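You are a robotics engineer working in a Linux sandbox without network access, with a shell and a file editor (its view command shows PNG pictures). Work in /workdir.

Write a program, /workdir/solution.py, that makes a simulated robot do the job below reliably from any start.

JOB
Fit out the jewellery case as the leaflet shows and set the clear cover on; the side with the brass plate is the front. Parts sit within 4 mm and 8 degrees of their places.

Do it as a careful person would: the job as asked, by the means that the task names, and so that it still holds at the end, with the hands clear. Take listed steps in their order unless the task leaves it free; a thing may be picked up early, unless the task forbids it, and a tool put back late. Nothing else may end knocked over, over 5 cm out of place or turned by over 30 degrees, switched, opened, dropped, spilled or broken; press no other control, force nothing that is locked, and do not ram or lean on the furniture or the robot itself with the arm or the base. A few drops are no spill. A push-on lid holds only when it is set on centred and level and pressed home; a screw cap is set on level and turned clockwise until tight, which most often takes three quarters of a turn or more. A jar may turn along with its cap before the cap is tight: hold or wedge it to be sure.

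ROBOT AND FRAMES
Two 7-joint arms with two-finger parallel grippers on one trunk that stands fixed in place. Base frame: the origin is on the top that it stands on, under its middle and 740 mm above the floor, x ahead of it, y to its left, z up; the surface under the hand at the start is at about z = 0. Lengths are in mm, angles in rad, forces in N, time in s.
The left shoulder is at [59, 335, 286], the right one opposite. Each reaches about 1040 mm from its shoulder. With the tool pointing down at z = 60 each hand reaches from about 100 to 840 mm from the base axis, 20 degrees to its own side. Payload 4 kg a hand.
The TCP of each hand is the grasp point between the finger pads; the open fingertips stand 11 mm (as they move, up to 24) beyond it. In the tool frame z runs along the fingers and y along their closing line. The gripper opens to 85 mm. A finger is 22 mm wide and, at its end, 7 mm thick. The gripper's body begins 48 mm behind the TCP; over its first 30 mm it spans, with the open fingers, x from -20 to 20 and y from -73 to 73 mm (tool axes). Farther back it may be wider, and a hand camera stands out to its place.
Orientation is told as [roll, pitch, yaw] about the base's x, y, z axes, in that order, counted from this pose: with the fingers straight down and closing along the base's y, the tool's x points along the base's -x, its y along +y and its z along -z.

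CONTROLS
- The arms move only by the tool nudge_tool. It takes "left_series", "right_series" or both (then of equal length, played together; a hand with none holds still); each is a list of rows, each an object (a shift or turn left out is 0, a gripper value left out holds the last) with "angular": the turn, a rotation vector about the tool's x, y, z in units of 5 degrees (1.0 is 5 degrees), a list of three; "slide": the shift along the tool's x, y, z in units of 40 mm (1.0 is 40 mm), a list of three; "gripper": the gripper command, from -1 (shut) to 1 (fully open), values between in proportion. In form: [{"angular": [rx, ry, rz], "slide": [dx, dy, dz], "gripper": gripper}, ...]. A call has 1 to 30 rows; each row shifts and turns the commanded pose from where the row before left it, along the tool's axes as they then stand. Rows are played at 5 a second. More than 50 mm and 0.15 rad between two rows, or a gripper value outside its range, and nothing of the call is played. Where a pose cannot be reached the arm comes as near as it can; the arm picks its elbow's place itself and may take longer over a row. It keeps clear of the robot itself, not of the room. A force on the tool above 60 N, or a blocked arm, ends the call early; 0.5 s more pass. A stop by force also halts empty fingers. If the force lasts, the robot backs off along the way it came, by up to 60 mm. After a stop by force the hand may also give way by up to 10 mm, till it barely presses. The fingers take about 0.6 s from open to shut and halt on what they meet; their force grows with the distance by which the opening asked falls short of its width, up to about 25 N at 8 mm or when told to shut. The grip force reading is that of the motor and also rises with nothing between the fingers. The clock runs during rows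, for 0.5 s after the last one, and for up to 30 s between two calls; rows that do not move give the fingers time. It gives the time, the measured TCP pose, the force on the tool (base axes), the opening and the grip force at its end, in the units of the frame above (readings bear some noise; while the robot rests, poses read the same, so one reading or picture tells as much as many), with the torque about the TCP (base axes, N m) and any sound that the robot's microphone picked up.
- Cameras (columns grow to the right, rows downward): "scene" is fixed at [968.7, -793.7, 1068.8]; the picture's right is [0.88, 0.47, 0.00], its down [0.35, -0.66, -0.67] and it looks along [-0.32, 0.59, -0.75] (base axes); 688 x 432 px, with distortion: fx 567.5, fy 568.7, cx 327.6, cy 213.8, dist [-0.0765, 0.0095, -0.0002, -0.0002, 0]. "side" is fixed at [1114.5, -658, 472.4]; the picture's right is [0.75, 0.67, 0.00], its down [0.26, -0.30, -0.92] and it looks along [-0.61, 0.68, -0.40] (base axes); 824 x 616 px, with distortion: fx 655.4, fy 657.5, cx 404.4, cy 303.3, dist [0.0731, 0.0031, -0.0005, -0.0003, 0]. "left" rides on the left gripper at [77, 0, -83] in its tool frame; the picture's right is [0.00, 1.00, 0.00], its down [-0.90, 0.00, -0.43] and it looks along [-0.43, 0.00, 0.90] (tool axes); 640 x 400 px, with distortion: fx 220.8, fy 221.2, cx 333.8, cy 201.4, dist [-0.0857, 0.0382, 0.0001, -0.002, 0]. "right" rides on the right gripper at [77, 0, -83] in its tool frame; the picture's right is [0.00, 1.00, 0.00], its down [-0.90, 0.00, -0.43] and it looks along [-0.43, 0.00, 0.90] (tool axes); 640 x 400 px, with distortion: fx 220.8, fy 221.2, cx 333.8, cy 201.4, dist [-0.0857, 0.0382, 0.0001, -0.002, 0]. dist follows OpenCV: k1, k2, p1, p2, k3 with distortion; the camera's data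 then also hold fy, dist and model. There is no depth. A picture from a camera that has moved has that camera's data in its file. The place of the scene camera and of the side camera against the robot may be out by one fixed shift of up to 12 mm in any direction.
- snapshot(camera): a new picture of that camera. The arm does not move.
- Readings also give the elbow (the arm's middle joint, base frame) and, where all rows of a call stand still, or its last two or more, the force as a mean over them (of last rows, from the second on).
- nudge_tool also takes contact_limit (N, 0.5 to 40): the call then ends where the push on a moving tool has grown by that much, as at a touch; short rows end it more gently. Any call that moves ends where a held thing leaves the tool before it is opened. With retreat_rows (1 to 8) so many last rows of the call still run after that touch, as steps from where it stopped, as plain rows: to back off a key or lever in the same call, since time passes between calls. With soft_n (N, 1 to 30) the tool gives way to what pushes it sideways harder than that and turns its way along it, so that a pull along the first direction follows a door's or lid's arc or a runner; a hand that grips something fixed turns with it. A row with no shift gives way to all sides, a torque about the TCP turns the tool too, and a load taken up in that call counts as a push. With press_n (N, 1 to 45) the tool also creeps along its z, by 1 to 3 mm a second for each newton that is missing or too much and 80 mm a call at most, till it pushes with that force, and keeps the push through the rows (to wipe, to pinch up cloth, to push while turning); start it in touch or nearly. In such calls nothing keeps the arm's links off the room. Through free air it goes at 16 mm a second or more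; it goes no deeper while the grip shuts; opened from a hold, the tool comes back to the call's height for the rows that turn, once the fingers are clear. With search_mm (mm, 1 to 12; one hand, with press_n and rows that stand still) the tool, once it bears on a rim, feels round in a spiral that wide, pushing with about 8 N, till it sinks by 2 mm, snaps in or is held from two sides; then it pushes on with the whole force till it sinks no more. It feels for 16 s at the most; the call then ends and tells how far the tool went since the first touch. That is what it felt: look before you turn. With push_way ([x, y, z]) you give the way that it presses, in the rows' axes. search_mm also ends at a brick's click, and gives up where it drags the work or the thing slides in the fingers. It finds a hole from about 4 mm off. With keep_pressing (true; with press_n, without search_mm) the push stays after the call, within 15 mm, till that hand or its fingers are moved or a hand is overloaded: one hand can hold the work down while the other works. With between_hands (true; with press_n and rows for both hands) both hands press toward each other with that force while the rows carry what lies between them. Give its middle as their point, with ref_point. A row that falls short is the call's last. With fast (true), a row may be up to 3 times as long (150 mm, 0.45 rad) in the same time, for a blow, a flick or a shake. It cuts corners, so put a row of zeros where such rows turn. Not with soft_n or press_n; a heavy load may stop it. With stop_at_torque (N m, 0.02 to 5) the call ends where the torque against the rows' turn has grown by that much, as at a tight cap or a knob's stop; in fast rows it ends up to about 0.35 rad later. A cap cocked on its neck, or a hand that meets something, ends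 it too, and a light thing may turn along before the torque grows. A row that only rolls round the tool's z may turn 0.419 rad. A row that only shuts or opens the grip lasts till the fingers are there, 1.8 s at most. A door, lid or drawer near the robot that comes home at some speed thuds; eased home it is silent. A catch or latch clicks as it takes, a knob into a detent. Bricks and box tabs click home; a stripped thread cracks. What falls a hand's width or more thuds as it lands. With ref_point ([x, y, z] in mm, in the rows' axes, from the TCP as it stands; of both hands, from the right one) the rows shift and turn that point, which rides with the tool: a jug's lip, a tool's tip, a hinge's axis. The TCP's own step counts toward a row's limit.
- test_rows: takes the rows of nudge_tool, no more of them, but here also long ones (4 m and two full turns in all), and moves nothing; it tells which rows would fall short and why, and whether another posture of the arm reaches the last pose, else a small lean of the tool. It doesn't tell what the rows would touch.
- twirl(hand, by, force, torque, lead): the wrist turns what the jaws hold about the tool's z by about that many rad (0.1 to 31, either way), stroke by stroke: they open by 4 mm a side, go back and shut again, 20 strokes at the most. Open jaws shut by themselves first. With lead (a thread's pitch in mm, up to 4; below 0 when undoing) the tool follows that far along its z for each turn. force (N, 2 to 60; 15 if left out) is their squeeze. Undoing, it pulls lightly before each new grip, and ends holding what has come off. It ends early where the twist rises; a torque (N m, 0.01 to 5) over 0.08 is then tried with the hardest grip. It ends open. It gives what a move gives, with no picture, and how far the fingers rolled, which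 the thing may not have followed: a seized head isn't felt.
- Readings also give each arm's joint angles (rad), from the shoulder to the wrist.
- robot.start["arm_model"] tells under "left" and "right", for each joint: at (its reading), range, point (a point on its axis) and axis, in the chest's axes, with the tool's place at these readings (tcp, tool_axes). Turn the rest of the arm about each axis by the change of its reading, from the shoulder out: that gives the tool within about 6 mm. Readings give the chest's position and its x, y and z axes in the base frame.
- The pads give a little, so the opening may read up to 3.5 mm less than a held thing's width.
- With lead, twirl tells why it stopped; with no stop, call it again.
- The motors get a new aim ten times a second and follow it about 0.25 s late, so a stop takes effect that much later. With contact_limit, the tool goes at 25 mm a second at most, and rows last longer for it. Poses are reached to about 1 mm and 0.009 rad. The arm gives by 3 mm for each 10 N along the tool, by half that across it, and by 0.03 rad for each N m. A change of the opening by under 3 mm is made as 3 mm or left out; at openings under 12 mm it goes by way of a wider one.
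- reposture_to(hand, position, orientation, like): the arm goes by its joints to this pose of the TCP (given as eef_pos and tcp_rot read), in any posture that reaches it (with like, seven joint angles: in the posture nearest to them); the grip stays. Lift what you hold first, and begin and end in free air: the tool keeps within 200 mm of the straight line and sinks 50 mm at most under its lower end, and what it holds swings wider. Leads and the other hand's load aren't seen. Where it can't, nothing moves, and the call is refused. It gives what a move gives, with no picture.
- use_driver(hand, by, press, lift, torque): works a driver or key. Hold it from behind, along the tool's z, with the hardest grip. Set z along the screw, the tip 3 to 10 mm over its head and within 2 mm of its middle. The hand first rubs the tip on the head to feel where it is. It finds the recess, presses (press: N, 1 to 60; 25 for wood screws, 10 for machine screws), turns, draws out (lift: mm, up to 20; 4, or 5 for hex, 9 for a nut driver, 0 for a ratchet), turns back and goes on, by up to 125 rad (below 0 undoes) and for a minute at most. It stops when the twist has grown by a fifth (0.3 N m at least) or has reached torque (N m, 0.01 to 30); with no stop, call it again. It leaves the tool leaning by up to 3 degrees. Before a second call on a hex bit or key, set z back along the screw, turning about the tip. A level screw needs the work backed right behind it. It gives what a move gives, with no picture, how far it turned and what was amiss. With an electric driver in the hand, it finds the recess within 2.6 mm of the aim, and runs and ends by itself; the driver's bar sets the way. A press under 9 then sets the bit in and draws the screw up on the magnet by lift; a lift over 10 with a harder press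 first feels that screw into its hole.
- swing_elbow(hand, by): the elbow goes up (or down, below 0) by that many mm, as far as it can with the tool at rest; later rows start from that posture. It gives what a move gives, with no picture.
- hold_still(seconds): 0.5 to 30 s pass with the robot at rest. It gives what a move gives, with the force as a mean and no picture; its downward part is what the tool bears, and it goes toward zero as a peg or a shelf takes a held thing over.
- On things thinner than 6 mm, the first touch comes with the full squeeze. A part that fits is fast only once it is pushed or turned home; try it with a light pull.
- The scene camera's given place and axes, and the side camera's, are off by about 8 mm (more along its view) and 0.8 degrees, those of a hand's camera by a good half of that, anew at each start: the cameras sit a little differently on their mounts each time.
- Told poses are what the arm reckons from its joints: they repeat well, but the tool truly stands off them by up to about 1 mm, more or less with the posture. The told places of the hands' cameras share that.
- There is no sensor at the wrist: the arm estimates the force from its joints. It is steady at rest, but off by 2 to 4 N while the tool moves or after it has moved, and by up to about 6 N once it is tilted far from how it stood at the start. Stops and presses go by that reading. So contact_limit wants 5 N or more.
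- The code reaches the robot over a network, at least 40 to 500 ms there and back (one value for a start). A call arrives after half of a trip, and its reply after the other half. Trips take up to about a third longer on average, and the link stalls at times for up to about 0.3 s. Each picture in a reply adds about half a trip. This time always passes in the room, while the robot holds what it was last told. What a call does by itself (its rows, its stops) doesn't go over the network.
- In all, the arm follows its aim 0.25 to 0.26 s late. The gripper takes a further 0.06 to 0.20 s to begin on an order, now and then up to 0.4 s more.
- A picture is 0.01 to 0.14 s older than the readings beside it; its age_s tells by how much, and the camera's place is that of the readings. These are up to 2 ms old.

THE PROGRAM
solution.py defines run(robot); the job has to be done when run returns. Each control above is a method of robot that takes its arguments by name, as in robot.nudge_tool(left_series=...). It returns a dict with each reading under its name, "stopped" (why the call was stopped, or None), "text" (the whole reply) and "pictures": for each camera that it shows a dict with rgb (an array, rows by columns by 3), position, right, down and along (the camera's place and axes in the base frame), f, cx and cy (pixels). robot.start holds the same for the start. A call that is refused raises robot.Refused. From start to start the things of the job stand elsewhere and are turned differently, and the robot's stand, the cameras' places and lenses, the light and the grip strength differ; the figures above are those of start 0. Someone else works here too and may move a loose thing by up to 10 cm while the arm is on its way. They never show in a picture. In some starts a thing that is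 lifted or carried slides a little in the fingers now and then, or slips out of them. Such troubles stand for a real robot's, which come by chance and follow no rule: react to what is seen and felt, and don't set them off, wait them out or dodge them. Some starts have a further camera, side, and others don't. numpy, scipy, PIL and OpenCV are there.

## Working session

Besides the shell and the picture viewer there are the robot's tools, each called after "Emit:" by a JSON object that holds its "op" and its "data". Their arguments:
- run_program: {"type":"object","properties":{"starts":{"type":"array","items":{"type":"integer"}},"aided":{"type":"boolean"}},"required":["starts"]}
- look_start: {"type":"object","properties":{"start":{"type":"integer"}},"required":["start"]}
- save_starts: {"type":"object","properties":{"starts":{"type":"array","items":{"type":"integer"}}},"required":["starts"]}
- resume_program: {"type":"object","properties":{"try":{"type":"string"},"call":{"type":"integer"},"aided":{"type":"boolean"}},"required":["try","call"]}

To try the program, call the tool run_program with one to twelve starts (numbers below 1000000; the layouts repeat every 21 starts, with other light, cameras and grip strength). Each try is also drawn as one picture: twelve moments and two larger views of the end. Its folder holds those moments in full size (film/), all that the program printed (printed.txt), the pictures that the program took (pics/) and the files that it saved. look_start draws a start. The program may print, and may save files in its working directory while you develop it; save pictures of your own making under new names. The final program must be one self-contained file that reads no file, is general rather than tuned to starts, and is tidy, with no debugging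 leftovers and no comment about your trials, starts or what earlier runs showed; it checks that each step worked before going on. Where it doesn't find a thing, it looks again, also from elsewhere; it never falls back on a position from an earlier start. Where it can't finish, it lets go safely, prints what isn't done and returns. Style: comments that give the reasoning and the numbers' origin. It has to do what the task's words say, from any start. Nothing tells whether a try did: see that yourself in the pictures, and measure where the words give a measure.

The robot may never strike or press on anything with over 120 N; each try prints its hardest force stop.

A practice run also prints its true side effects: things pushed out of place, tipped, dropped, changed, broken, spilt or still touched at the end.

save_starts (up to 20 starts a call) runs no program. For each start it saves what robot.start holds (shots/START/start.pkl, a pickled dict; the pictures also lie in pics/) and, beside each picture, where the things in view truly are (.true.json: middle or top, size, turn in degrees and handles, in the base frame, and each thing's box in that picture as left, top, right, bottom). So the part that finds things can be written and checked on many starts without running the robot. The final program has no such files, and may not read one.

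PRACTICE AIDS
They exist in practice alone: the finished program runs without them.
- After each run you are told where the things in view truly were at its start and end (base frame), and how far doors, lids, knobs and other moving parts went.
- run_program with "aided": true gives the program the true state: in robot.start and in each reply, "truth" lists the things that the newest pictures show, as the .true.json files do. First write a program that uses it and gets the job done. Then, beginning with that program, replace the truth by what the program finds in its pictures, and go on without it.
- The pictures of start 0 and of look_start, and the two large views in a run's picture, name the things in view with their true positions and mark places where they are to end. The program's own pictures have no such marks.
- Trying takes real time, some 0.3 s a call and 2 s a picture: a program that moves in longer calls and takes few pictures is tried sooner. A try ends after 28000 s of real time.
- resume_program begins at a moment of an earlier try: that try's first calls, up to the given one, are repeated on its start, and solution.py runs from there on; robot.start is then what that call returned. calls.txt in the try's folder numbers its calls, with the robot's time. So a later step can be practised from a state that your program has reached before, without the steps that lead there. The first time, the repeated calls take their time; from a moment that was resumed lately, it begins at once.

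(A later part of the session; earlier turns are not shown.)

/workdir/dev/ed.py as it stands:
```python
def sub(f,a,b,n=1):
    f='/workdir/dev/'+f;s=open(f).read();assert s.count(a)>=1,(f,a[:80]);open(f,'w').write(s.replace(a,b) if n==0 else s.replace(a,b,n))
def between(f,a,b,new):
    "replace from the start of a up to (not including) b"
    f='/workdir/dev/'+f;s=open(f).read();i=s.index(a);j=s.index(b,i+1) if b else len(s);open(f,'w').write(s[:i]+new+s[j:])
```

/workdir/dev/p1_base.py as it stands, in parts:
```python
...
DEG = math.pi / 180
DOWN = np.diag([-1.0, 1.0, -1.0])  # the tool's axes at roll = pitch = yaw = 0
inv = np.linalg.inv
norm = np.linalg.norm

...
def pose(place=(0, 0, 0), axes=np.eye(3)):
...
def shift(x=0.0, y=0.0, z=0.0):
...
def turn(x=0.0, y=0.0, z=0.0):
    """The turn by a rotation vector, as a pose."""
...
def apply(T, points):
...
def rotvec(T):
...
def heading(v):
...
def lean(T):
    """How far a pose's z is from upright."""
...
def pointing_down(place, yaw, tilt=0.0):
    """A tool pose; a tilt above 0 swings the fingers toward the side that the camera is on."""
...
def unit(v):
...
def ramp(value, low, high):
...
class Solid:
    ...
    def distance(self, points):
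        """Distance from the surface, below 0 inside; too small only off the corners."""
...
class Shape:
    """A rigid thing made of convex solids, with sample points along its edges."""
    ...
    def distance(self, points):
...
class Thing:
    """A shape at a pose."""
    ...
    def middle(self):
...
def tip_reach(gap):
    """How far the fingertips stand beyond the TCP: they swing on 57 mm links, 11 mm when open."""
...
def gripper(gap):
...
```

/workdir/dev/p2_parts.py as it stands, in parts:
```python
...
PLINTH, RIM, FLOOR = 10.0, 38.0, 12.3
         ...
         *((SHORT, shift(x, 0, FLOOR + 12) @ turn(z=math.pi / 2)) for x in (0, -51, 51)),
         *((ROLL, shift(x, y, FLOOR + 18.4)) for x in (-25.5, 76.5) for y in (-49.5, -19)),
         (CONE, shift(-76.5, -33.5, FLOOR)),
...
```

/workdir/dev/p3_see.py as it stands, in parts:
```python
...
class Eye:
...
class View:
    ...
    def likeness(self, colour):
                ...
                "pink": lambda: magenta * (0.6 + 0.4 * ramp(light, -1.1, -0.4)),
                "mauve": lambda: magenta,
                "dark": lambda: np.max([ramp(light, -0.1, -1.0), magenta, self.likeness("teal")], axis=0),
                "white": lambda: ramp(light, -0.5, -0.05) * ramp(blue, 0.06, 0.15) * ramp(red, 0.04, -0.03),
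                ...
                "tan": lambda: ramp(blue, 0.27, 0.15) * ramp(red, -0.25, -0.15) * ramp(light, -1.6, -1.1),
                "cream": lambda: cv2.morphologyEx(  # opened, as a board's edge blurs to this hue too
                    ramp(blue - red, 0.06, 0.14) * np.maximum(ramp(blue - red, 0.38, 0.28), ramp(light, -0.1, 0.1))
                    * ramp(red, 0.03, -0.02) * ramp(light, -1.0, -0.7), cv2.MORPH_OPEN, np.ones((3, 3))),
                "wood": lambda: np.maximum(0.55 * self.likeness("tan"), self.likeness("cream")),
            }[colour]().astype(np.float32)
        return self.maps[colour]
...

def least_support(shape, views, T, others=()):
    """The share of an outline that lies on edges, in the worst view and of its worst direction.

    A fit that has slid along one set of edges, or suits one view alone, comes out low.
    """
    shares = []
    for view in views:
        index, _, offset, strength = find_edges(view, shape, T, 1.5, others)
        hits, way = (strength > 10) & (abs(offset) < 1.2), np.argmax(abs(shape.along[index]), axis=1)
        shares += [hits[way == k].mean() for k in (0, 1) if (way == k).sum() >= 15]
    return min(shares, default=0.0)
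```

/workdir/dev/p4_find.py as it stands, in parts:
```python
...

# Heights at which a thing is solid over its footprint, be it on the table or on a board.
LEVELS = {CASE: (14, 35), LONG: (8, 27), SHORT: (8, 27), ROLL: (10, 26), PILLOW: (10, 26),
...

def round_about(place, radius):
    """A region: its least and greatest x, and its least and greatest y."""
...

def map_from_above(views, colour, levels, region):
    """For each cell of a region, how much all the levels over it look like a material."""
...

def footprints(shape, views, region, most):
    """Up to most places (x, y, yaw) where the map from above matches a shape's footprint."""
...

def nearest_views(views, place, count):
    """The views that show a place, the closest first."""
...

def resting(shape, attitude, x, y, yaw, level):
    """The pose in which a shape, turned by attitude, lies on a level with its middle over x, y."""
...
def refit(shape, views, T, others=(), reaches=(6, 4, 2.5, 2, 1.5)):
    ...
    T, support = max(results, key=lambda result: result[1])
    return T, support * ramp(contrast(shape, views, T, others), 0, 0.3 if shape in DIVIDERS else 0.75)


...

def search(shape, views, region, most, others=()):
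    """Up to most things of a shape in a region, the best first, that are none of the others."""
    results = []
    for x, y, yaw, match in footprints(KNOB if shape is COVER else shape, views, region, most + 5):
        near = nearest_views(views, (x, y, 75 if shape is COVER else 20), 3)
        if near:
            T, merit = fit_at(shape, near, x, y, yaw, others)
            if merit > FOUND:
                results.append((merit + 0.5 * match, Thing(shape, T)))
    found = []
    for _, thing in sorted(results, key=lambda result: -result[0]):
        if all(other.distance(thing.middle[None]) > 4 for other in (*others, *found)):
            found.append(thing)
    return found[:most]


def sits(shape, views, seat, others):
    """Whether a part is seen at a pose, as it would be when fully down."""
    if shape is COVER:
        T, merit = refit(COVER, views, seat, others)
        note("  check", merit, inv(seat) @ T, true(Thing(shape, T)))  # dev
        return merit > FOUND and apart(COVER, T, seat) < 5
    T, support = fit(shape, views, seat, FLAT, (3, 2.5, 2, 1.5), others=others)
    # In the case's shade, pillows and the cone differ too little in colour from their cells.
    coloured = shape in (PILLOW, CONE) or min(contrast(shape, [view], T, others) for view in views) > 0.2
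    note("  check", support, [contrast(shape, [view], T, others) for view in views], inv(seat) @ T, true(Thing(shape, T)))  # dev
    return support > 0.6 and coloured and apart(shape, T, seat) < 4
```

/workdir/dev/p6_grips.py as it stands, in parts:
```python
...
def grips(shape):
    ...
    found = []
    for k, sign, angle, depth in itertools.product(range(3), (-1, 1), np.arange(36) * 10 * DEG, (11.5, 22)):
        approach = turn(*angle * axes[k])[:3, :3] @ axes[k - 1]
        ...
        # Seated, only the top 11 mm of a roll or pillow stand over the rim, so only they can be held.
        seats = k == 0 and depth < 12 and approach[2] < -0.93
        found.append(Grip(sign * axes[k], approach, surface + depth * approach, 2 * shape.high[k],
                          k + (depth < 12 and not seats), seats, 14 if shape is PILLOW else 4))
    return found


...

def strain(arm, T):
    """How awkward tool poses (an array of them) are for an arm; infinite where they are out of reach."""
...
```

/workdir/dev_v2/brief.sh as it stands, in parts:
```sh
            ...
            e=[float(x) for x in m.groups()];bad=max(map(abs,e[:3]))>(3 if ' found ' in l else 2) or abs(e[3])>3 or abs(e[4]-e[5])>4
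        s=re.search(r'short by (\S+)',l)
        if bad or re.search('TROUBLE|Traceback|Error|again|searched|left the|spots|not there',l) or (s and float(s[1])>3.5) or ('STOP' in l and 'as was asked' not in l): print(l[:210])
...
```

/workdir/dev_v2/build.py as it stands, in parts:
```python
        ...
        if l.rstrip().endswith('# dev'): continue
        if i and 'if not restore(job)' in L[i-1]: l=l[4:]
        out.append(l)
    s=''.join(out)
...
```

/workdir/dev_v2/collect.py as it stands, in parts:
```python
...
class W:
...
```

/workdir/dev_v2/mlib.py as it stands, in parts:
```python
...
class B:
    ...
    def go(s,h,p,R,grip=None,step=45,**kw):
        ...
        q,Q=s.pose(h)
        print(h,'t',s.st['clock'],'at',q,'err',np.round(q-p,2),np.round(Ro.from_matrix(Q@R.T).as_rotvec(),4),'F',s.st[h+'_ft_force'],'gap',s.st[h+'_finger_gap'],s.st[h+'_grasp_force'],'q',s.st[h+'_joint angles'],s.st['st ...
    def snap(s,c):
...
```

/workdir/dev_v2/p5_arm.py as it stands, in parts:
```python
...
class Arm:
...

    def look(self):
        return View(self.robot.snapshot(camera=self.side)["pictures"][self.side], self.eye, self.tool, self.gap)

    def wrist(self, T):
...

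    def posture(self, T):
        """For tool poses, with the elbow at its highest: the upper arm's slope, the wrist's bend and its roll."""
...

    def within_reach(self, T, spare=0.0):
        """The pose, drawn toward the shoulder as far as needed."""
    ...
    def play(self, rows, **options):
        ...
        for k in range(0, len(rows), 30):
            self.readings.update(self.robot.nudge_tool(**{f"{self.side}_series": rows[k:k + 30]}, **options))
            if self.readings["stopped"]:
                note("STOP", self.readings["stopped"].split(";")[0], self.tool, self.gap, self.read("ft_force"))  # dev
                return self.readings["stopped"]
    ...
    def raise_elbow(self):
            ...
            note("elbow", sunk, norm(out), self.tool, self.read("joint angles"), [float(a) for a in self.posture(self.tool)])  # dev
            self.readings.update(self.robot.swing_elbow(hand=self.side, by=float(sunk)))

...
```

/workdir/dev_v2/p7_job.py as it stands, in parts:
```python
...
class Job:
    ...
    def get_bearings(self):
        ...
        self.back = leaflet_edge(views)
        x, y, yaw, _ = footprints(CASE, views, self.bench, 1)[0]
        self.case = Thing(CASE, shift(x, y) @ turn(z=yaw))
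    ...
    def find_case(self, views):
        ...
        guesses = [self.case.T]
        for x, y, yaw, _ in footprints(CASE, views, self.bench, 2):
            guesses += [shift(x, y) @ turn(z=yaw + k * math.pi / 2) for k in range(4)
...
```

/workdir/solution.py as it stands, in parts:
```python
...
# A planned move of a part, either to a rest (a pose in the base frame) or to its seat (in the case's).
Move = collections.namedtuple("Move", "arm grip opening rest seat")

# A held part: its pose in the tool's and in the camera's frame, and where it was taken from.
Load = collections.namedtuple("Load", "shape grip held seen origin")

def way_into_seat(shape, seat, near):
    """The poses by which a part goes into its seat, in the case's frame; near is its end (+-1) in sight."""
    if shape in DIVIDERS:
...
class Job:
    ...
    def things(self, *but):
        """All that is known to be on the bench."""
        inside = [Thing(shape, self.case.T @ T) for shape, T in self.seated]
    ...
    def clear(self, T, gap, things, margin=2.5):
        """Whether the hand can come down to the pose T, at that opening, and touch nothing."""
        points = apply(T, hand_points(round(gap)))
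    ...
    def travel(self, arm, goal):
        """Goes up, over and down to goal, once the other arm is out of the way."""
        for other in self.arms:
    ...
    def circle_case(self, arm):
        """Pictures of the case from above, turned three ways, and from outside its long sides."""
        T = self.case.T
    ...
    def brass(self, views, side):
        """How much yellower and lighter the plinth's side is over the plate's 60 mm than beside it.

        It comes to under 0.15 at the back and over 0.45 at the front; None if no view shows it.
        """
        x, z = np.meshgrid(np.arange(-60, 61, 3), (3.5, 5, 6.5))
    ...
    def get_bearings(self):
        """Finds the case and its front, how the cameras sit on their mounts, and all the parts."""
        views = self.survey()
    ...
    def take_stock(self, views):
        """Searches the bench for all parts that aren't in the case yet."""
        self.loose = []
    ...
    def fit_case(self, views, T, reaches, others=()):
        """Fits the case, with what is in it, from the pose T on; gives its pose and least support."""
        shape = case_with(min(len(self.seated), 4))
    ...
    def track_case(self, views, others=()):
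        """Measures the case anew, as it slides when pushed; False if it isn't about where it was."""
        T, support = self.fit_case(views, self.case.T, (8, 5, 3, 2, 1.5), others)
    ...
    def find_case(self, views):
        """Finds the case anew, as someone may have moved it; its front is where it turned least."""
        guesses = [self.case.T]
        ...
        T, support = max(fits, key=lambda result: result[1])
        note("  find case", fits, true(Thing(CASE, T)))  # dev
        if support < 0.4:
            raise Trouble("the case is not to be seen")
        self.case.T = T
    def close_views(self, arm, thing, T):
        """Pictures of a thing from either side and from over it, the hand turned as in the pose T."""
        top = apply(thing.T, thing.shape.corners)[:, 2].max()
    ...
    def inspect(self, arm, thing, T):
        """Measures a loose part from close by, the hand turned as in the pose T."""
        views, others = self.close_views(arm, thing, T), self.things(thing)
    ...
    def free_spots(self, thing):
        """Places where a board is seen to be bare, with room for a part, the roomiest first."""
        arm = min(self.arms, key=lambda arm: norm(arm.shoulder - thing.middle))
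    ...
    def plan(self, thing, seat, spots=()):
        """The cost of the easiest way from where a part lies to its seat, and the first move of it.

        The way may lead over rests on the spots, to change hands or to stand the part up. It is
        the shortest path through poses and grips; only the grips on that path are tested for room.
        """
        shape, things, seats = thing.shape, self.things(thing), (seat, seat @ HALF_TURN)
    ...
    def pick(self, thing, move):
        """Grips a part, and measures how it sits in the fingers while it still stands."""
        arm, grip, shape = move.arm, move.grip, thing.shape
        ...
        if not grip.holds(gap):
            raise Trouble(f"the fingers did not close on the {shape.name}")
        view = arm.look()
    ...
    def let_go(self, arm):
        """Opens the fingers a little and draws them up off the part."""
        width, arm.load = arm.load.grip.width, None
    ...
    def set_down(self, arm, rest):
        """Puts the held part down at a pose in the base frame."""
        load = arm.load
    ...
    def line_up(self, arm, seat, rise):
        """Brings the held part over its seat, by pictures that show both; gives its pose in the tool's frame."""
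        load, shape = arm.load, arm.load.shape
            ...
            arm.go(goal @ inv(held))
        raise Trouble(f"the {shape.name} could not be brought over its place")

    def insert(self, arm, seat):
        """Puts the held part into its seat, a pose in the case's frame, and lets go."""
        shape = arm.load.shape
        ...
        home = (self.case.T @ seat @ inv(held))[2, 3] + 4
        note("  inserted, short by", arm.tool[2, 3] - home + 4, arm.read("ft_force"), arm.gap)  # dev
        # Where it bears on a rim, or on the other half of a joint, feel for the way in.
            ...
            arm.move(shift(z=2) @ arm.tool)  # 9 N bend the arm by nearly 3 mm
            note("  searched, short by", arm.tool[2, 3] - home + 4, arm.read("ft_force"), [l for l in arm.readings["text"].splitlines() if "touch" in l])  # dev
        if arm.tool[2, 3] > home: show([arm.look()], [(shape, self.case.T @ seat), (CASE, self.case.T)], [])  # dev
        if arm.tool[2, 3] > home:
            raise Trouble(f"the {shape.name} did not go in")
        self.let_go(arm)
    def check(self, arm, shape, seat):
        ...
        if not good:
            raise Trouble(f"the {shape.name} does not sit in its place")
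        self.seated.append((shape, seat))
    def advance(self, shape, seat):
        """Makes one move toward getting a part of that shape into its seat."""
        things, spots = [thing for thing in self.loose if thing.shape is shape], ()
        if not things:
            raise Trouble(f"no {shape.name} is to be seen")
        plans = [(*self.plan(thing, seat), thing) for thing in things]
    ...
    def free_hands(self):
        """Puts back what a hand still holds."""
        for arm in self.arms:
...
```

```bash
cd /workdir/dev; python3 - <<'E'
from ed import *
between('p3_see.py','\ndef least_support(',None,'''def least_support(shape, views, T, others=()):
    """The share of an outline that lies on edges, of its worse direction: low if a fit slid along the other."""
    hits, ways = [], []
    for view in views:
        index, _, offset, strength = find_edges(view, shape, T, 1.5, others)
        hits.extend((strength > 10) & (abs(offset) < 1.2))
        ways.extend(np.argmax(abs(shape.along[index]), axis=1))
    hits, ways = np.array(hits), np.array(ways)
    return min((hits[ways == k].mean() for k in (0, 1) if (ways == k).sum() >= 15), default=0.0)
''')
sub('p3_see.py','''                "mauve": lambda: magenta,
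''','''                "light pink": lambda: magenta * ramp(light, -0.95, -0.5),
                "mauve": lambda: magenta,
                "pale": lambda: ramp(red, 0.1, 0.02) * ramp(red, -0.4, -0.3) * ramp(light, -1.3, -0.9),
''')
between('p4_find.py','# Heights at which','def round_about','''# What to look for from above: a material, the heights at which the thing is solid over its
# footprint (be it on the table or on a board), and the footprint's half length and width.
STANDING = {CASE: ("dark", (14, 35), (107, 72)), COVER: ("mauve", (77,), (11, 11)),
            LONG: ("tan", (8, 27), (103, 2.5)), SHORT: ("tan", (8, 27), (68, 2.5)),
            ROLL: ("teal", (10, 26), (22.5, 15.5)), PILLOW: ("pink", (10, 26), (22.5, 30.5)),
            CONE: ("white", (9,), (23, 30.5))}
FALLEN = {COVER: [("mauve", (z,), (11, 11)) for z in (70, 90, 110)],
          **{shape: [("cream", (z,), (shape.high[0], half)) for z in (6, 20, 40) for half in (4, 10)] for shape in DIVIDERS},
          **{shape: [(colour, (z,), (18, 18)) for z in (25, 55)]
             for shape, colour in ((ROLL, "teal"), (PILLOW, "light pink"), (CONE, "white"))}}


''')
between('p4_find.py','def round_about','def map_from_above','')
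between('p4_find.py','def footprints(','def nearest_views(','''def footprints(views, region, most, colour, levels, half, others=()):
    """Up to most places (x, y, yaw, match) where the map from above matches a footprint that no other thing has."""
    x, y, likeness = map_from_above(views, colour, levels, region)
    cells, half = np.stack([x, y, 0 * x + levels[0]], axis=-1), np.array(half)
    steps = np.arange(-(norm(half) // CELL) - 12, norm(half) // CELL + 13) * CELL
    grid = np.stack([*np.meshgrid(steps, steps), np.zeros((len(steps),) * 2)], axis=-1)
    yaws, margin = np.arange(0, math.pi, 4 / norm(half)), 17 if colour == "dark" else 7  # the plinth is 10 wide
    match = []
    for yaw in yaws:
        local = apply(turn(z=-yaw), grid)[..., :2]
        outside = (abs(local) - half).max(axis=-1)
        inside, around = outside < 0, (outside > margin) & (outside < margin + 7)
        quarters = [around & (local * signs > 0).all(axis=-1) for signs in itertools.product((-1, 1), repeat=2)]
        match.append(cv2.filter2D(likeness, -1, inside / inside.sum())
                     - np.max([cv2.filter2D(likeness, -1, quarter / quarter.sum()) for quarter in quarters], axis=0))
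    best, which = np.max(match, axis=0), np.argmax(match, axis=0)
    for other in others:
        if other.shape not in (CASE, COVER):
            near = np.hypot(x - other.middle[0], y - other.middle[1]) < other.shape.radius + 4
            best[near] *= other.distance(cells[near] * (1, 1, 0) + other.middle * (0, 0, 1)) > 4
    places = []
    while len(places) < most and best.max() > 0.05:
        k = np.unravel_index(best.argmax(), best.shape)
        places.append((x[k], y[k], yaws[which[k]], best[k]))
        local = apply(inv(shift(x[k], y[k]) @ turn(z=yaws[which[k]])), cells)
        best[(abs(local[..., :2]) < half + 12).all(axis=-1)] = 0
    return places


''')
sub('p4_find.py','def resting(','''def topside(shape, views, T, colour):
    """How much the faces that a shape turns up look like a material."""
    points, normals = shape.skin
    world = apply(T, points[unit(normals) @ T[2, :3] > 0.6])
    values = [view.read(view.likeness(colour), pixels)[view.free(pixels)]
              for view in views for pixels in [view.project(world)]]
    return np.concatenate(values).sum() / max(sum(map(len, values)), 1)


def resting(''')
sub('p4_find.py','''    return T, support * ramp(contrast(shape, views, T, others), 0, 0.3 if shape in DIVIDERS else 0.75)
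''','''    if shape is PILLOW:  # an empty cell has a pillow's size and hue, but is darker
        support *= ramp(topside(PILLOW, views, T, "light pink"), 0.3, 0.6)
    return T, support * ramp(contrast(shape, views, T, others), 0, {ROLL: 0.75, PILLOW: 0.6, CONE: 0.45}.get(shape, 0.3))
''')
between('p4_find.py','def search(',None,'''def search(shape, views, region, most, others=()):
    """Up to most things of a shape in a region that are none of the others: first standing, then fallen ones."""
    found = []
    for standing, looks in ((True, [STANDING[shape]]), (False, FALLEN[shape])):
        if len(found) < most:
            known, results = [*others, *found], []
            places = [(*place, look[1][-1]) for look in looks for place in footprints(views, region, most + 5, *look, known)]
            for x, y, yaw, match, z in sorted(places, key=lambda place: -place[3])[:most - len(found) + 6]:
                near = nearest_views(views, (x, y, z), 3)
                if near:
                    T, merit = (fit_upright(shape, near, x, y, yaw, known) if standing else
                                fit_fallen(shape, near, shift(x, y, z) @ turn(z=yaw) @ shift(*-shape.middle), known))
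                    note("    try", shape.name, standing, [x, y, z, match], T, merit)  # dev
                    if merit > FOUND and apply(T, shape.corners)[:, 2].min() > -6:
                        results.append((merit + 0.5 * match, Thing(shape, T)))
            for _, thing in sorted(results, key=lambda result: -result[0]):
                if all(other.distance(thing.middle[None]) > 4 for other in (*others, *found) if other.shape is not CASE):
                    found.append(thing)
    return found[:most]


def sits(shape, views, seat, others):
    """Whether a part is seen at a pose, as it would be when fully down."""
    if shape is COVER:
        T, merit = refit(COVER, views, seat, others)
        note("  check", merit, inv(seat) @ T, true(Thing(shape, T)))  # dev
        return merit > FOUND and apart(COVER, T, seat) < 5
    T, support = fit(shape, views, seat, FLAT, (3, 2.5, 2, 1.5), others=others)
    colour = topside(shape, views, T, {ROLL: "teal", PILLOW: "light pink"}.get(shape, "pale"))
    note("  check", support, colour, inv(seat) @ T, true(Thing(shape, T)))  # dev
    return support > 0.6 and colour > 0.55 and apart(shape, T, seat) < 4
''')
sub('p7_job.py','footprints(CASE, views, self.bench, 1)','footprints(views, self.bench, 1, *STANDING[CASE])')
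sub('p7_job.py','footprints(CASE, views, self.bench, 2)','footprints(views, self.bench, 2, *STANDING[CASE])')
E
cat > t30.py <<'E'
# survey-level search on the scenario surveys
from t26 import *
from dv import _SH
NM={'case cover':'cover'}
for r in sorted(glob.glob('/workdir/runs/016_*/sc.pkl')):
    sc=pickle.load(open(r,'rb'));run=r.split('/')[-2]
    if len(sys.argv)>1 and run[-2:] not in sys.argv: continue
    V,eyes,_=loadrun(run);pics=pickle.load(open(f'/workdir/runs/{run}/data.pkl','rb'))['pics']
    for e in sc:
        if e['tag']!='survey': continue
        vs=[V[k] for k in e['views']];tr={}
        for k in e['views']:
            for t in pics[k]['truth']:
                if 'centre' in t: tr[(NM.get(t['name'],t['name']),*t['centre'])]=t
        C=Thing(CASE,e['case']);O=[C]+[Thing(s,C.T@T) for s,T in STEPS[:e['seated']]];back=leaflet_edge(vs);out=[];t0=time.time()
        for sh,n in collections.Counter(s for s,_ in STEPS[e['seated']:]).items():
            if sh is COVER: continue
            f=search(sh,vs,(back,800,-560,700),n,O);O+=f;tt=[t for k,t in tr.items() if k[0]==sh.name]
            for th in f:
                t=min(tt,key=lambda t:norm(th.middle-t['centre']))
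                if norm(th.middle-t['centre'])>4 or abs(lean(th.T)/DEG-t['tilt'])>12: out.append(sh.name+' '+err(sh,th.T,t))
            for t in tt:
                if all(norm(o.middle-t['centre'])>12 for o in O): out.append('MISSED %s %s %s'%(sh.name,t['centre'],t['tilt']))
        print(run[-2:],'%.0fs'%(time.time()-t0),out)
E
python3 t30.py
```

```text
44 51s ['short divider (-1 11 16|0 tilt 14/115)', 'MISSED short divider [494.0, 243.0, 13.0] 115', 'ring roll (1 1 -2|-2 tilt 0/84)', 'MISSED ring roll [680.0, -187.0, -717.0] 90', 'watch pillow (-6 3 -5|-16 tilt 0/90)']
45 61s ['long divider (-73 -394 55|76 tilt 156/106)', 'MISSED long divider [486.0, 312.0, 6.0] 106', 'short divider (132 -426 13|86 tilt 11/31)', 'short divider (-195 -159 2|85 tilt 56/31)', 'MISSED short divider [585.0, 322.0, 8.0] 106', 'MISSED short divider [567.0, 301.0, 11.0] 31', 'MISSED short divider [594.0, 480.0, 18.0] 6', 'ring roll (1 -1 3|4 tilt 0/90)', 'ring roll (-2 -0 4|2 tilt 0/90)', 'ring roll (-1 3 3|-0 tilt 0/90)', 'watch pillow (-0 1 -4|-0 tilt 26/48)']
46 36s ['ring roll (4 1 14|-10 tilt 0/77)', 'ring roll (-1 4 -11|-25 tilt 77/77)', 'MISSED ring roll [992.0, 44.0, -721.0] 0', 'ring cone (-223 61 -43|-87 tilt 0/14)', 'MISSED ring cone [463.0, 26.0, 66.0] 14']
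48 83s ['long divider (-100 -136 57|-5 tilt 65/14)', 'MISSED long divider [449.0, 75.0, 43.0] 14', 'short divider (-164 -383 49|-88 tilt 47/0)', 'MISSED short divider [532.0, 93.0, 18.0] 0', 'ring roll (2 -2 -4|-1 tilt 12/90)']
50 43s ['short divider (1 6 13|-0 tilt 7/65)', 'short divider (2 1 -5|-0 tilt 90/65)', 'MISSED short divider [561.0, 134.0, 11.0] 99', 'ring roll (2 1 9|-0 tilt 15/90)']
51 51s ['watch pillow (-1 2 -4|-0 tilt 0/0)']
56 69s ['short divider (-0 0 4|0 tilt 9/0)', 'short divider (-177 -445 39|88 tilt 73/0)', 'ring roll (1 1 9|-2 tilt 15/90)', 'ring roll (-1 -3 -3|-83 tilt 20/90)']
62 70s ['short divider (-1 0 6|1 tilt 90/90)', 'MISSED short divider [483.0, 207.0, 8.0] 90', 'ring roll (-1 0 5|3 tilt 0/180)', 'watch pillow (-4 -2 -10|-1 tilt 0/104)']
```

```bash
cd /workdir/dev; python3 - <<'E'
from ed import *
sub('p3_see.py','''                "cream": lambda: cv2.morphologyEx(  # opened, as a board's edge blurs to this hue too
                    ramp(blue - red, 0.06, 0.14) * np.maximum(ramp(blue - red, 0.38, 0.28), ramp(light, -0.1, 0.1))
                    * ramp(red, 0.03, -0.02) * ramp(light, -1.0, -0.7), cv2.MORPH_OPEN, np.ones((3, 3))),
                "wood": lambda: np.maximum(0.55 * self.likeness("tan"), self.likeness("cream")),
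''','''                "cream": lambda: (ramp(blue - red, 0.06, 0.14) * ramp(red, 0.03, -0.02) * ramp(light, -1.0, -0.7)
                                  * np.maximum(ramp(blue - red, 0.38, 0.28), ramp(light, -0.1, 0.1))),
                # A board's edge blurs to cream too, in a line that the opening removes.
                "wood": lambda: np.maximum(0.55 * self.likeness("tan"),
                                           cv2.morphologyEx(self.likeness("cream"), cv2.MORPH_OPEN, np.ones((3, 3)))),
''')
sub('p4_find.py','''          **{shape: [("cream", (z,), (shape.high[0], half)) for z in (6, 20, 40) for half in (4, 10)] for shape in DIVIDERS},
''','''          **{shape: [("cream", (z,), (shape.high[0], half)) for z, half in ((8, 10), (30, 10), (28, 2.5), (40, 2.5), (56, 2.5))]
             for shape in DIVIDERS},
''')
between('p4_find.py','def search(','def sits(','''def fit_about(shape, views, T, merit, others=()):
    """Looks for a better fit than the pose T with that merit, unless it is beyond doubt."""
    if merit > SURE or shape is COVER:
        return T, merit
    fallen, better = fit_fallen(shape, views, T, others)
    return (fallen, better) if better > merit + 0.05 else (T, merit)


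def search(shape, views, region, most, others=()):
    """Up to most things of a shape in a region that are none of the others: first standing, then fallen ones."""
    found = []
    for standing, looks in ((True, [STANDING[shape]]), (False, FALLEN[shape])):
        known, results = [*others, *found], []
        for look in looks if len(found) < most else ():
            for x, y, yaw, match in footprints(views, region, most - len(found) + (5 if standing else 1), *look, known):
                near = nearest_views(views, (x, y, look[1][-1]), 3)
                if near and standing:
                    results.append((*fit_upright(shape, near, x, y, yaw, known), match))
                elif near:
                    T = shift(x, y, look[1][-1] - 10 * (look[2][1] < 5)) @ turn(z=yaw) @ shift(*-shape.middle)
                    results.append((*fit_fallen(shape, near, T, known), match))
        for T, merit, match in sorted(results, key=lambda result: -result[1] - 0.5 * result[2]):
            note("    try", shape.name, standing, match, T, merit)  # dev
            skin = apply(T, shape.skin[0])
            if (merit > FOUND and len(found) < most and skin[:, 2].min() > -8 and skin[:, 0].min() > region[0] - 10
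                    and all((other.distance(skin) < 2).mean() < 0.3 for other in (*others, *found))):
                if standing:
                    T, _ = fit_about(shape, nearest_views(views, apply(T, shape.middle), 3), T, merit + 0.1, [*others, *found])
                found.append(Thing(shape, T))
    return found


''')
E
cat > t30.py <<'E'
# survey-level search on the scenario surveys: one thing unknown at a time
from t26 import *
from dv import _SH
import dv
NM={'case cover':'cover'}
for r in sorted(glob.glob('/workdir/runs/016_*/sc.pkl')):
    sc=pickle.load(open(r,'rb'));run=r.split('/')[-2]
    if len(sys.argv)>1 and run[-2:] not in sys.argv: continue
    V,eyes,_=loadrun(run);pics=pickle.load(open(f'/workdir/runs/{run}/data.pkl','rb'))['pics']
    for e in sc:
        if e['tag']!='survey': continue
        vs=[V[k] for k in e['views']];tr={}
        for k in e['views']:
            for t in pics[k]['truth']:
                n=NM.get(t['name'],t['name'])
                if n in _SH and t['centre'][2]>0: tr[(n,*t['centre'])]=t
        C=Thing(CASE,e['case']);O=[C]+[Thing(s,C.T@T) for s,T in STEPS[:e['seated']]];back=leaflet_edge(vs);L=[]
        for k,t in tr.items():
            sh=_SH[k[0]]
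            if any(norm(o.middle-t['centre'])<4 for o in O[1:]): continue
            L.append((Thing(sh,tpose(t)@turn(x=(t['tilt'] if t['tilt']>20 else 0)*DEG)@shift(*-sh.middle)),t))
        for th,t in L:
            sh=th.shape;usual=t['tilt']<5 and abs(t['foot_top_z'][0]-6)<2
            if sh is COVER or usual and not(sh is SHORT and run[-2:]=='48'): continue
            t0=time.time();f=search(sh,vs,(back,800,-560,700),1,O+[o for o,_ in L if o is not th])
            print(run[-2:],sh.name,t['centre'],err(sh,f[0].T,t) if f else 'MISSED %d'%t['tilt'],'%.0fs'%(time.time()-t0),flush=True)
E
timeout 570 python3 t30.py 44 46 48 50 > /tmp/a.txt & timeout 570 python3 t30.py 45 51 56 62 > /tmp/b.txt; wait; cat /tmp/a.txt /tmp/b.txt
```

```text
44 short divider [542.0, 118.0, 11.0] (-0 2 1|-0 tilt 104/96) 24s
44 short divider [494.0, 243.0, 13.0] (-1 1 2|-0 tilt 121/115) 4s
44 ring roll [607.0, -348.0, 23.0] (2 0 1|-0 tilt 12/13) 3s
44 ring roll [610.0, -167.0, 20.0] (1 1 -2|-2 tilt 0/84) 3s
44 watch pillow [447.0, 430.0, 23.0] (-1 1 -1|64 tilt 90/90) 4s
46 ring roll [433.0, -37.0, 41.0] (4 1 14|-10 tilt 0/77) 7s
46 ring roll [606.0, -317.0, 24.0] (-0 1 -1|-0 tilt 13/14) 3s
46 watch pillow [577.0, 188.0, 29.0] (-1 1 -1|52 tilt 90/90) 13s
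46 ring cone [463.0, 26.0, 66.0] (-8 3 -34|-2 tilt 165/14) 14s
48 long divider [449.0, 75.0, 43.0] (-1 2 4|0 tilt 161/14) 40s
48 short divider [545.0, 129.0, 18.0] (0 -1 2|0 tilt 6/0) 3s
48 short divider [532.0, 93.0, 18.0] (0 -2 -6|0 tilt 0/0) 25s
48 short divider [542.0, 200.0, 18.0] (1 1 0|0 tilt 0/0) 3s
48 ring roll [557.0, -407.0, 29.0] (1 0 -1|-50 tilt 90/90) 12s
48 ring roll [646.0, -197.0, 22.0] (1 0 -0|0 tilt 11/11) 3s
48 ring roll [569.0, -245.0, 21.0] (2 -2 -4|-1 tilt 12/90) 3s
48 watch pillow [660.0, 350.0, 22.0] (0 -0 -0|0 tilt 11/12) 2s
48 watch pillow [568.0, 290.0, 29.0] (-0 -0 -1|8 tilt 90/90) 10s
50 short divider [561.0, 134.0, 11.0] (1 0 5|-0 tilt 107/99) 21s
50 short divider [593.0, 262.0, 13.0] (1 6 13|-0 tilt 7/65) 3s
50 ring roll [661.0, -115.0, 15.0] (-0 0 0|0 tilt 90/90) 4s
50 ring roll [651.0, -271.0, 29.0] (0 1 -1|88 tilt 90/90) 10s
50 watch pillow [708.0, 336.0, 24.0] (-0 1 -1|1 tilt 7/9) 2s
45 long divider [486.0, 312.0, 6.0] MISSED 106 37s
45 short divider [585.0, 322.0, 8.0] (114 -447 12|86 tilt 13/106) 4s
45 short divider [567.0, 301.0, 11.0] (132 -426 9|86 tilt 13/31) 4s
45 short divider [594.0, 480.0, 18.0] (105 -605 2|-88 tilt 13/6) 4s
45 ring roll [632.0, -133.0, 21.0] (1 -1 3|4 tilt 0/90) 5s
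45 ring roll [734.0, -128.0, 15.0] (1 0 0|0 tilt 90/90) 4s
45 ring roll [541.0, 171.0, 27.0] (1 -1 3|1 tilt 91/90) 5s
45 watch pillow [639.0, 457.0, 34.0] (-0 1 -4|-0 tilt 26/48) 3s
51 long divider [472.0, 419.0, 8.0] (-0 0 0|-0 tilt 90/90) 5s
51 short divider [592.0, 359.0, 13.0] (0 1 1|0 tilt 61/67) 25s
51 short divider [610.0, 309.0, 2.0] (-0 1 -0|-1 tilt 90/90) 22s
51 ring roll [578.0, 175.0, 35.0] (-0 0 -1|20 tilt 90/90) 12s
51 ring roll [609.0, 74.0, 19.0] (0 1 -1|-1 tilt 0/0) 2s
56 short divider [495.0, 116.0, 24.0] (-0 0 4|0 tilt 9/0) 3s
56 ring roll [564.0, -414.0, 21.0] (-1 -2 -1|-0 tilt 90/90) 5s
56 ring roll [463.0, -137.0, 27.0] (-0 0 -1|-2 tilt 88/90) 6s
56 watch pillow [556.0, 302.0, 30.0] (0 1 -1|-0 tilt 15/16) 2s
62 long divider [388.0, 216.0, 8.0] MISSED 90 40s
62 short divider [503.0, 123.0, 2.0] (-1 0 6|1 tilt 90/90) 25s
62 short divider [483.0, 207.0, 8.0] MISSED 90 21s
62 ring roll [639.0, -200.0, 19.0] (-1 0 5|3 tilt 0/180) 2s
62 watch pillow [614.0, 392.0, 22.0] (-1 0 0|1 tilt 10/11) 2s
62 watch pillow [471.0, 206.0, 34.0] (0 0 -0|2 tilt 103/104) 5s
```

```bash
cd /workdir/dev; cat > t31.py <<'E'
from t26 import *
for run in ('016_start45','016_start50','016_start62','016_start44','016_start2','016_start28'):
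    V,eyes,tr=loadrun(run);sc=os.path.exists(f'/workdir/runs/{run}/sc.pkl') and pickle.load(open(f'/workdir/runs/{run}/sc.pkl','rb'))
    vs=[V[k] for k in next(e for e in sc if e['tag']=='survey')['views']] if sc else V[:8]
    out=[]
    for x,y,yaw,m in footprints(vs,(300,800,-560,700),8,*STANDING[SHORT]):
        near=nearest_views(vs,(x,y,27),3);T,mer=fit_upright(SHORT,near,x,y,yaw)
        if mer>.3: out.append('%d,%d m%.2f M%.2f c%.2f'%(*T[:2,3],m,mer,topside(SHORT,near,T,'cream')))
    print(run,out)
E
python3 t31.py
```

```text
016_start45 ['698,-125 m0.32 M0.54 c0.50', '440,-212 m0.24 M0.37 c0.24']
016_start50 ['444,230 m0.78 M0.80 c0.86', '596,179 m0.76 M0.92 c0.96', '594,268 m0.59 M0.60 c0.94', '444,296 m0.51 M0.81 c0.81', '565,-143 m0.29 M0.39 c0.30']
016_start62 ['390,252 m0.49 M0.77 c0.98', '494,180 m0.41 M0.83 c0.85', '302,-327 m0.32 M0.65 c0.74']
016_start44 ['342,218 m0.71 M0.83 c0.88', '310,-299 m0.71 M0.59 c0.83', '491,164 m0.69 M0.92 c0.87', '493,254 m0.52 M0.45 c0.72', '292,-219 m0.40 M0.32 c0.67']Traceback (most recent call last):
  File "/workdir/dev/t31.py", line 3, in <module>
    V,eyes,tr=loadrun(run);sc=os.path.exists(f'/workdir/runs/{run}/sc.pkl') and pickle.load(open(f'/workdir/runs/{run}/sc.pkl','rb'))
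              ~~~~~~~^^^^^
  File "/workdir/dev/dv.py", line 9, in loadrun
    d=pickle.load(open(f'/workdir/runs/{r}/data.pkl','rb'));eyes={'left':Eye(),'right':Eye()};V=[]
                  ~~~~^^^^^^^^^^^^^^^^^^^^^^^^^^^^^^^^^^^^
FileNotFoundError: [Errno 2] No such file or directory: '/workdir/runs/016_start2/data.pkl'
```

```bash
cd /workdir; ls runs | tr '\n' ' '; echo; grep -h "calibrated" runs/01[3-6]*/log.txt | awk '{print $5}' | sort | uniq -c | tr '\n' ' '; echo; grep -h " gold " runs/01[3-6]*/log.txt | cut -d' ' -f4-7 | tr '\n' ';'; du -sh runs; df -h /workdir | tail -1
```

```text
002_start1 004_start0 005_start21 006_start21 007_start3 007_start4 008_start42 008_start47 008_start49 008_start54 008_start57 008_start58 009_start1 009_start10 009_start12 009_start13 009_start15 009_start18 009_start19 009_start3 009_start6 009_start7 010_start2 011_start2 012_start2 012_start3 013_start3 014_start2 014_start3 015_start22 015_start26 015_start28 015_start30 015_start33 015_start40 016_start44 016_start45 016_start46 016_start48 016_start49 016_start50 016_start51 016_start53 016_start54 016_start56 016_start59 016_start62 
      1 0.80       1 0.83       4 0.84       2 0.85       3 0.86      11 0.87       9 0.88       7 0.89       2 0.90 
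[-0.06 1.14] back 278.00;[-0.10 None] back 384.00;[-0.05 0.97] back 368.00;[0.83 None] back 380.00;[-0.10 None] back 390.00;[0.82 -0.07] back 368.00;[0.68 -0.02] back 366.00;[0.77 None] back 374.00;[-0.03 0.50] back 274.00;[-0.15 None] back 374.00;[-0.11 None] back 260.00;[1.10 None] back 318.00;[-0.18 None] back 386.00;[0.55 None] back 382.00;[0.03 0.88] back 368.00;[0.83 None] back 268.00;[1.13 0.00] back 368.00;[0.53 None] back 268.00;[0.99 None] back 374.00;[0.81 None] back 274.00;3.3G	runs
/dev/vda        252G  4.9G   77G   7% /
```

```bash
cd /workdir/dev; python3 - <<'E'
from ed import *
# ---- perception
sub('p4_find.py','''def topside(shape, views, T, colour):
    """How much the faces that a shape turns up look like a material."""
    points, normals = shape.skin
''','''def topside(shape, views, T):
    """How much the faces that a part turns up have their colour; an empty cell is darker than a pillow."""
    colour = {ROLL: "teal", PILLOW: "light pink", CONE: "pale"}.get(shape, "cream")
    points, normals = shape.skin
''')
sub('p4_find.py','''    if shape is PILLOW:  # an empty cell has a pillow's size and hue, but is darker
        support *= ramp(topside(PILLOW, views, T, "light pink"), 0.3, 0.6)
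    return T, support * ramp(contrast(shape, views, T, others), 0, {ROLL: 0.75, PILLOW: 0.6, CONE: 0.45}.get(shape, 0.3))
''','''    usual = {ROLL: 0.75, PILLOW: 0.6, CONE: 0.45}.get(shape, 0.3)  # the least contrast of true fits
    return T, support * ramp(contrast(shape, views, T, others), 0, usual) * ramp(topside(shape, views, T), 0.25, 0.62)
''')
sub('p4_find.py','''topside(shape, views, T, {ROLL: "teal", PILLOW: "light pink"}.get(shape, "pale"))''','topside(shape, views, T)')
sub('p4_find.py','return support > 0.6 and colour > 0.55','return support > 0.6 and colour > 0.45')

# ---- arm
sub('p5_arm.py','''    def look(self):
        return View(self.robot.snapshot(camera=self.side)["pictures"][self.side], self.eye, self.tool, self.gap)
''','''    def call(self, control, **arguments):
        try:
            reply = getattr(self.robot, control)(**arguments)
        except self.robot.Refused as refusal:
            raise Trouble(f"{control} was refused: {refusal}") from refusal
        self.readings.update(reply)
        return reply

    def look(self):
        return View(self.call("snapshot", camera=self.side)["pictures"][self.side], self.eye, self.tool, self.gap)
''')
between('p5_arm.py','    def posture(','    def within_reach(','''    def elbow(self, T):
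        """From the shoulder to the elbow at its highest."""
        wrist = self.wrist(T)
        stretch = norm(wrist, axis=-1, keepdims=True)
        slope = np.arcsin(wrist[..., 2:] / stretch) + np.arccos(np.clip(
            (self.UPPER ** 2 + stretch ** 2 - self.FORE ** 2) / (2 * self.UPPER * stretch), -1, 1))
        return self.UPPER * np.concatenate([np.cos(slope) * unit(wrist[..., :2]), np.sin(slope)], axis=-1)

    def posture(self, T):
        """The upper arm's slope, the wrist's bend and its roll."""
        elbow = self.elbow(T)
        x, y, z = np.einsum("...i,...ij->j...", unit(self.wrist(T) - elbow), T[..., :3, :3])
        return np.arcsin(elbow[..., 2] / self.UPPER), np.arccos(np.clip(z, -1, 1)), np.arctan2(y, x)

    def bones(self, T):
        """Points along the middle of the forearm, the gripper's body and the camera."""
        joints = [self.shoulder + self.elbow(T), self.shoulder + self.wrist(T),
                  (T @ (0, 0, -90, 1))[..., :3], (T @ (70, 0, -90, 1))[..., :3]]
        return np.concatenate([np.linspace(a, b, 5, axis=-2) for a, b in zip(joints, joints[1:])], axis=-2)

''')
sub('p5_arm.py','''            self.readings.update(self.robot.nudge_tool(**{f"{self.side}_series": rows[k:k + 30]}, **options))
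            if self.readings["stopped"]:
''','''            if self.call("nudge_tool", **{f"{self.side}_series": rows[k:k + 30]}, **options)["stopped"]:
''')
sub('p5_arm.py','self.readings.update(self.robot.swing_elbow(hand=self.side, by=float(sunk)))','self.call("swing_elbow", hand=self.side, by=float(sunk))')

# ---- grips
sub('p6_grips.py','np.arange(36) * 10 * DEG, (11.5, 22)):','np.arange(36) * 10 * DEG, (4, 11.5, 22)):')
sub('p6_grips.py','''        seats = k == 0 and depth < 12 and approach[2] < -0.93
        found.append(Grip(sign * axes[k], approach, surface + depth * approach, 2 * shape.high[k],
                          k + (depth < 12 and not seats), seats, 14 if shape is PILLOW else 4))
    return found
''','''        seats = k == 0 and depth == 11.5 and approach[2] < -0.93
        cost = 0 if seats else k + {22: 0, 11.5: 1, 4: 20}[depth]
        found.append(Grip(sign * axes[k], approach, surface + depth * approach, 2 * shape.high[k],
                          cost, seats, 14 if shape is PILLOW else 4))
    return found


def scoops(thing):
    """Grips across a fallen divider, down to its lowest edge, all along it."""
    shape, x = thing.shape, np.array([1.0, 0, 0])
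    down = unit(-thing.T[2, :3] * (0, 1, 1))
    across, reach = np.cross(x, down), shape.high[0] - 5
    width, depth = 2 * abs(across) @ shape.high, abs(down) @ shape.high
    # Off the middle, so that the other hand has room; the squeeze may turn it to any of its widths.
    return [Grip(sign * across, down, side * place * x + (depth - 0.5) * down, width, place / 25, give=width)
            for place in np.linspace(13, reach, round(reach / 10)) for side in (-1, 1) for sign in (-1, 1)]


def uprighted(T):
    """A divider's pose, rolled about its length till its faces are plumb."""
    return T @ turn(x=-math.atan2(T[2, 1], T[2, 2]))


@functools.lru_cache(None)
def hand_shape(gap):
    return Shape("hand", "dark", gripper(gap), spacing=50)
''')
sub('p6_grips.py','''def strain(arm, T):''','''def arms_apart(one, A, other, B):
    """Whether two arms at tool poses (arrays of them) keep clear: their links are up to 100 mm thick."""
    return norm(one.bones(A)[..., None, :] - other.bones(B)[..., None, :, :], axis=-1).min(axis=(-2, -1)) > 130


@functools.lru_cache(None)
def viewpoints(distance):
    """Tool poses from which the camera sees the origin from a low slant, clear of its open fingers."""
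    poses = []
    for sight in ((-0.6, 0, 1), (-0.35, 0.6, 1), (-0.35, -0.6, 1)):  # in the tool's axes
        aim = turn(*unit(np.cross(sight, (0, 0, 1))) * math.acos(unit(np.array(sight))[2])) @ shift(*-CAMERA)
        poses += [turn(z=around) @ turn(y=(90 + slant) * DEG) @ shift(z=-distance) @ turn(z=spin) @ aim
                  for around, spin in itertools.product(np.arange(24) * 15 * DEG, repeat=2) for slant in (30, 40)]
    return np.array(poses)


def strain(arm, T):''')
sub('p1_base.py','inv = np.linalg.inv\n','CAMERA = np.array([77.0, 0.0, -83.0])  # where a hand\'s camera sits, in the tool\'s frame\ninv = np.linalg.inv\n')
E
cat > p7_job.py <<'E'


# ------------------------------------------------------------------------------------ the job

HALF_TURN = turn(z=math.pi)  # every part looks the same after it

# A planned move of a part, either to a rest (a pose in the base frame) or to its seat (in the case's).
Move = collections.namedtuple("Move", "arm grip opening rest seat")

# A held part: its pose in the tool's and in the camera's frame, and where it can be put back.
Load = collections.namedtuple("Load", "shape grip held seen origin")


def way_into_seat(shape, seat, near):
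    """The poses by which a part goes into its seat, in the case's frame; near is its end (+-1) in sight."""
    if shape in DIVIDERS:
        # Only 0.6 mm is free at each end. So one end dips in first, well short of its wall, and
        # slides up against it; then the other end has all the room and is lowered.
        corner = shift(near * shape.high[0], 0, -12)
        dipped = corner @ turn(y=near * 9 / (2 * shape.high[0])) @ inv(corner)
        steps = ((-1.6, 3, dipped), (-1.6, -5, dipped), (1.0, -5, dipped), (1.0, -6, np.eye(4)), (0.3, -9, np.eye(4)))
        return [seat @ shift(near * x, 0, RIM - FLOOR + z) @ T for x, z, T in steps]
    if shape is ROLL and seat[1, 3] < -33.5:
        # The first roll of a cell comes down clear of the wall and is pushed to it, to make room.
        return [shift(0, y, z) @ seat for y, z in ((3, RIM - FLOOR + 4), (3, 8), (-1, 8), (-0.3, 5))]
    return [shift(z=RIM - FLOOR + 4) @ seat]


class Job:
    def __init__(self, robot):
        readings = dict(robot.start)
        self.left, self.right = self.arms = [Arm(robot, side, readings) for side in ("left", "right")]
        self.case = None
        self.back = 230.0   # the x of the leaflet's foot
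        self.loose = []     # the parts that are still to go in
        self.seated = []    # (shape, pose in the case's frame) of those that are in
        self.phantoms = []  # look-alikes that a close look has ruled out
        self.setbacks = 0   # troubles since the last part went in

    def things(self, *but):
        """All that is known to be on the bench."""
        inside = [Thing(shape, self.case.T @ T) for shape, T in self.seated]
        return [thing for thing in (self.case, *inside, *self.loose) if thing and thing not in but]

    def partner(self, arm):
        return self.right if arm is self.left else self.left

    # ---- getting about

    def clear(self, T, gap, things, margin=2.5, floor=BOARD + 1.5):
        """Whether the hand can come down to the pose T, at that opening, and touch nothing."""
        points = apply(T, hand_points(round(gap)))
        x, _, z = points.T
        # The leaflet rises at 62 degrees to 265 mm; the baskets beside it are 86 high and 150 deep.
        if (z < np.clip(1.9 * (self.back + 12 - x), floor, 280)).any():
            return False
        if ((hand_points(round(gap))[:, 2] < -66) & (x < self.back + 150) & (z < 92)).any():
            return False
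        points = np.vstack([points[z < 95 - up] - up * way_in(T) for up in (0, 10, 25, 45)])
        for thing in things:
            near = points[norm(points - thing.middle, axis=1) < thing.shape.radius + margin]
            if len(near) and thing.distance(near).min() < margin:
                return False
        return True

    def park(self, arm):
        """Takes an arm up and out to its own side."""
        if norm(arm.tool[:3, 3] - arm.home[:3, 3]) > 10:
            arm.go(arm.at_height(arm.tool, 320), arm.home)

    def travel(self, arm, goal):
        """Goes up, over and down to goal, once the other arm is out of the way."""
        self.park(self.partner(arm))
        points, radius = hand_points(round(arm.gap)), 60
        points = points[points[:, 2] > -130]
        if arm.load:
            corners = apply(arm.load.held, arm.load.shape.corners)
            points, radius = np.vstack([points, corners]), max(radius, norm(corners[:, :2], axis=1).max() + 15)
        hang = max(-(points @ T[2, :3]).min() for T in (arm.tool, goal))
        start, end = arm.tool[:3, 3] * (1, 1, 0), goal[:3, 3] * (1, 1, 0)
        way, top = unit(end - start), RIM
        for thing in self.things():
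            outline = apply(thing.T, thing.shape.points)
            aside = outline * (1, 1, 0) - start
            aside -= np.outer(np.clip(aside @ way, 0, norm(end - start)), way)
            top = outline[norm(aside, axis=1) < radius, 2].max(initial=top)
        height = max(top + 18 + hang, arm.tool[2, 3], goal[2, 3])
        up = arm.at_height(arm.tool, height)
        out = shift(x=max(0, self.back + radius - up[0, 3]) if arm.load else 0) @ up  # to turn clear of the leaflet
        arm.go(up, out, arm.at_height(goal, height), goal)

    def can_join(self, arm, T, other):
        """Whether a parked arm can go to the pose T while its partner stands at the pose other."""
        over = arm.at_height(T, 320)
        way = np.array(arm.path(arm.home, over, 40, 0) + arm.path(over, T, 40, 0))
        return arms_apart(arm, way, self.partner(arm), other).all() and self.clear(T, 85, self.things(), 15, 60)

    def join(self, arm, T):
        """Brings a parked arm, with open fingers, up to its partner."""
        arm.set_gap(85)
        arm.go(arm.at_height(T, 320), T)

    # ---- finding the case and the parts

    def survey(self):
        """Pictures of the whole bench, from higher than the leaflet; each further time from elsewhere."""
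        views, aside = [], (0, 60, -60)[self.setbacks % 3]
        for arm, inner, outer in ((self.right, -40, -310), (self.left, 180, 450)):
            for x, y in ((430, inner), (590, inner), (590, outer), (430, outer)):
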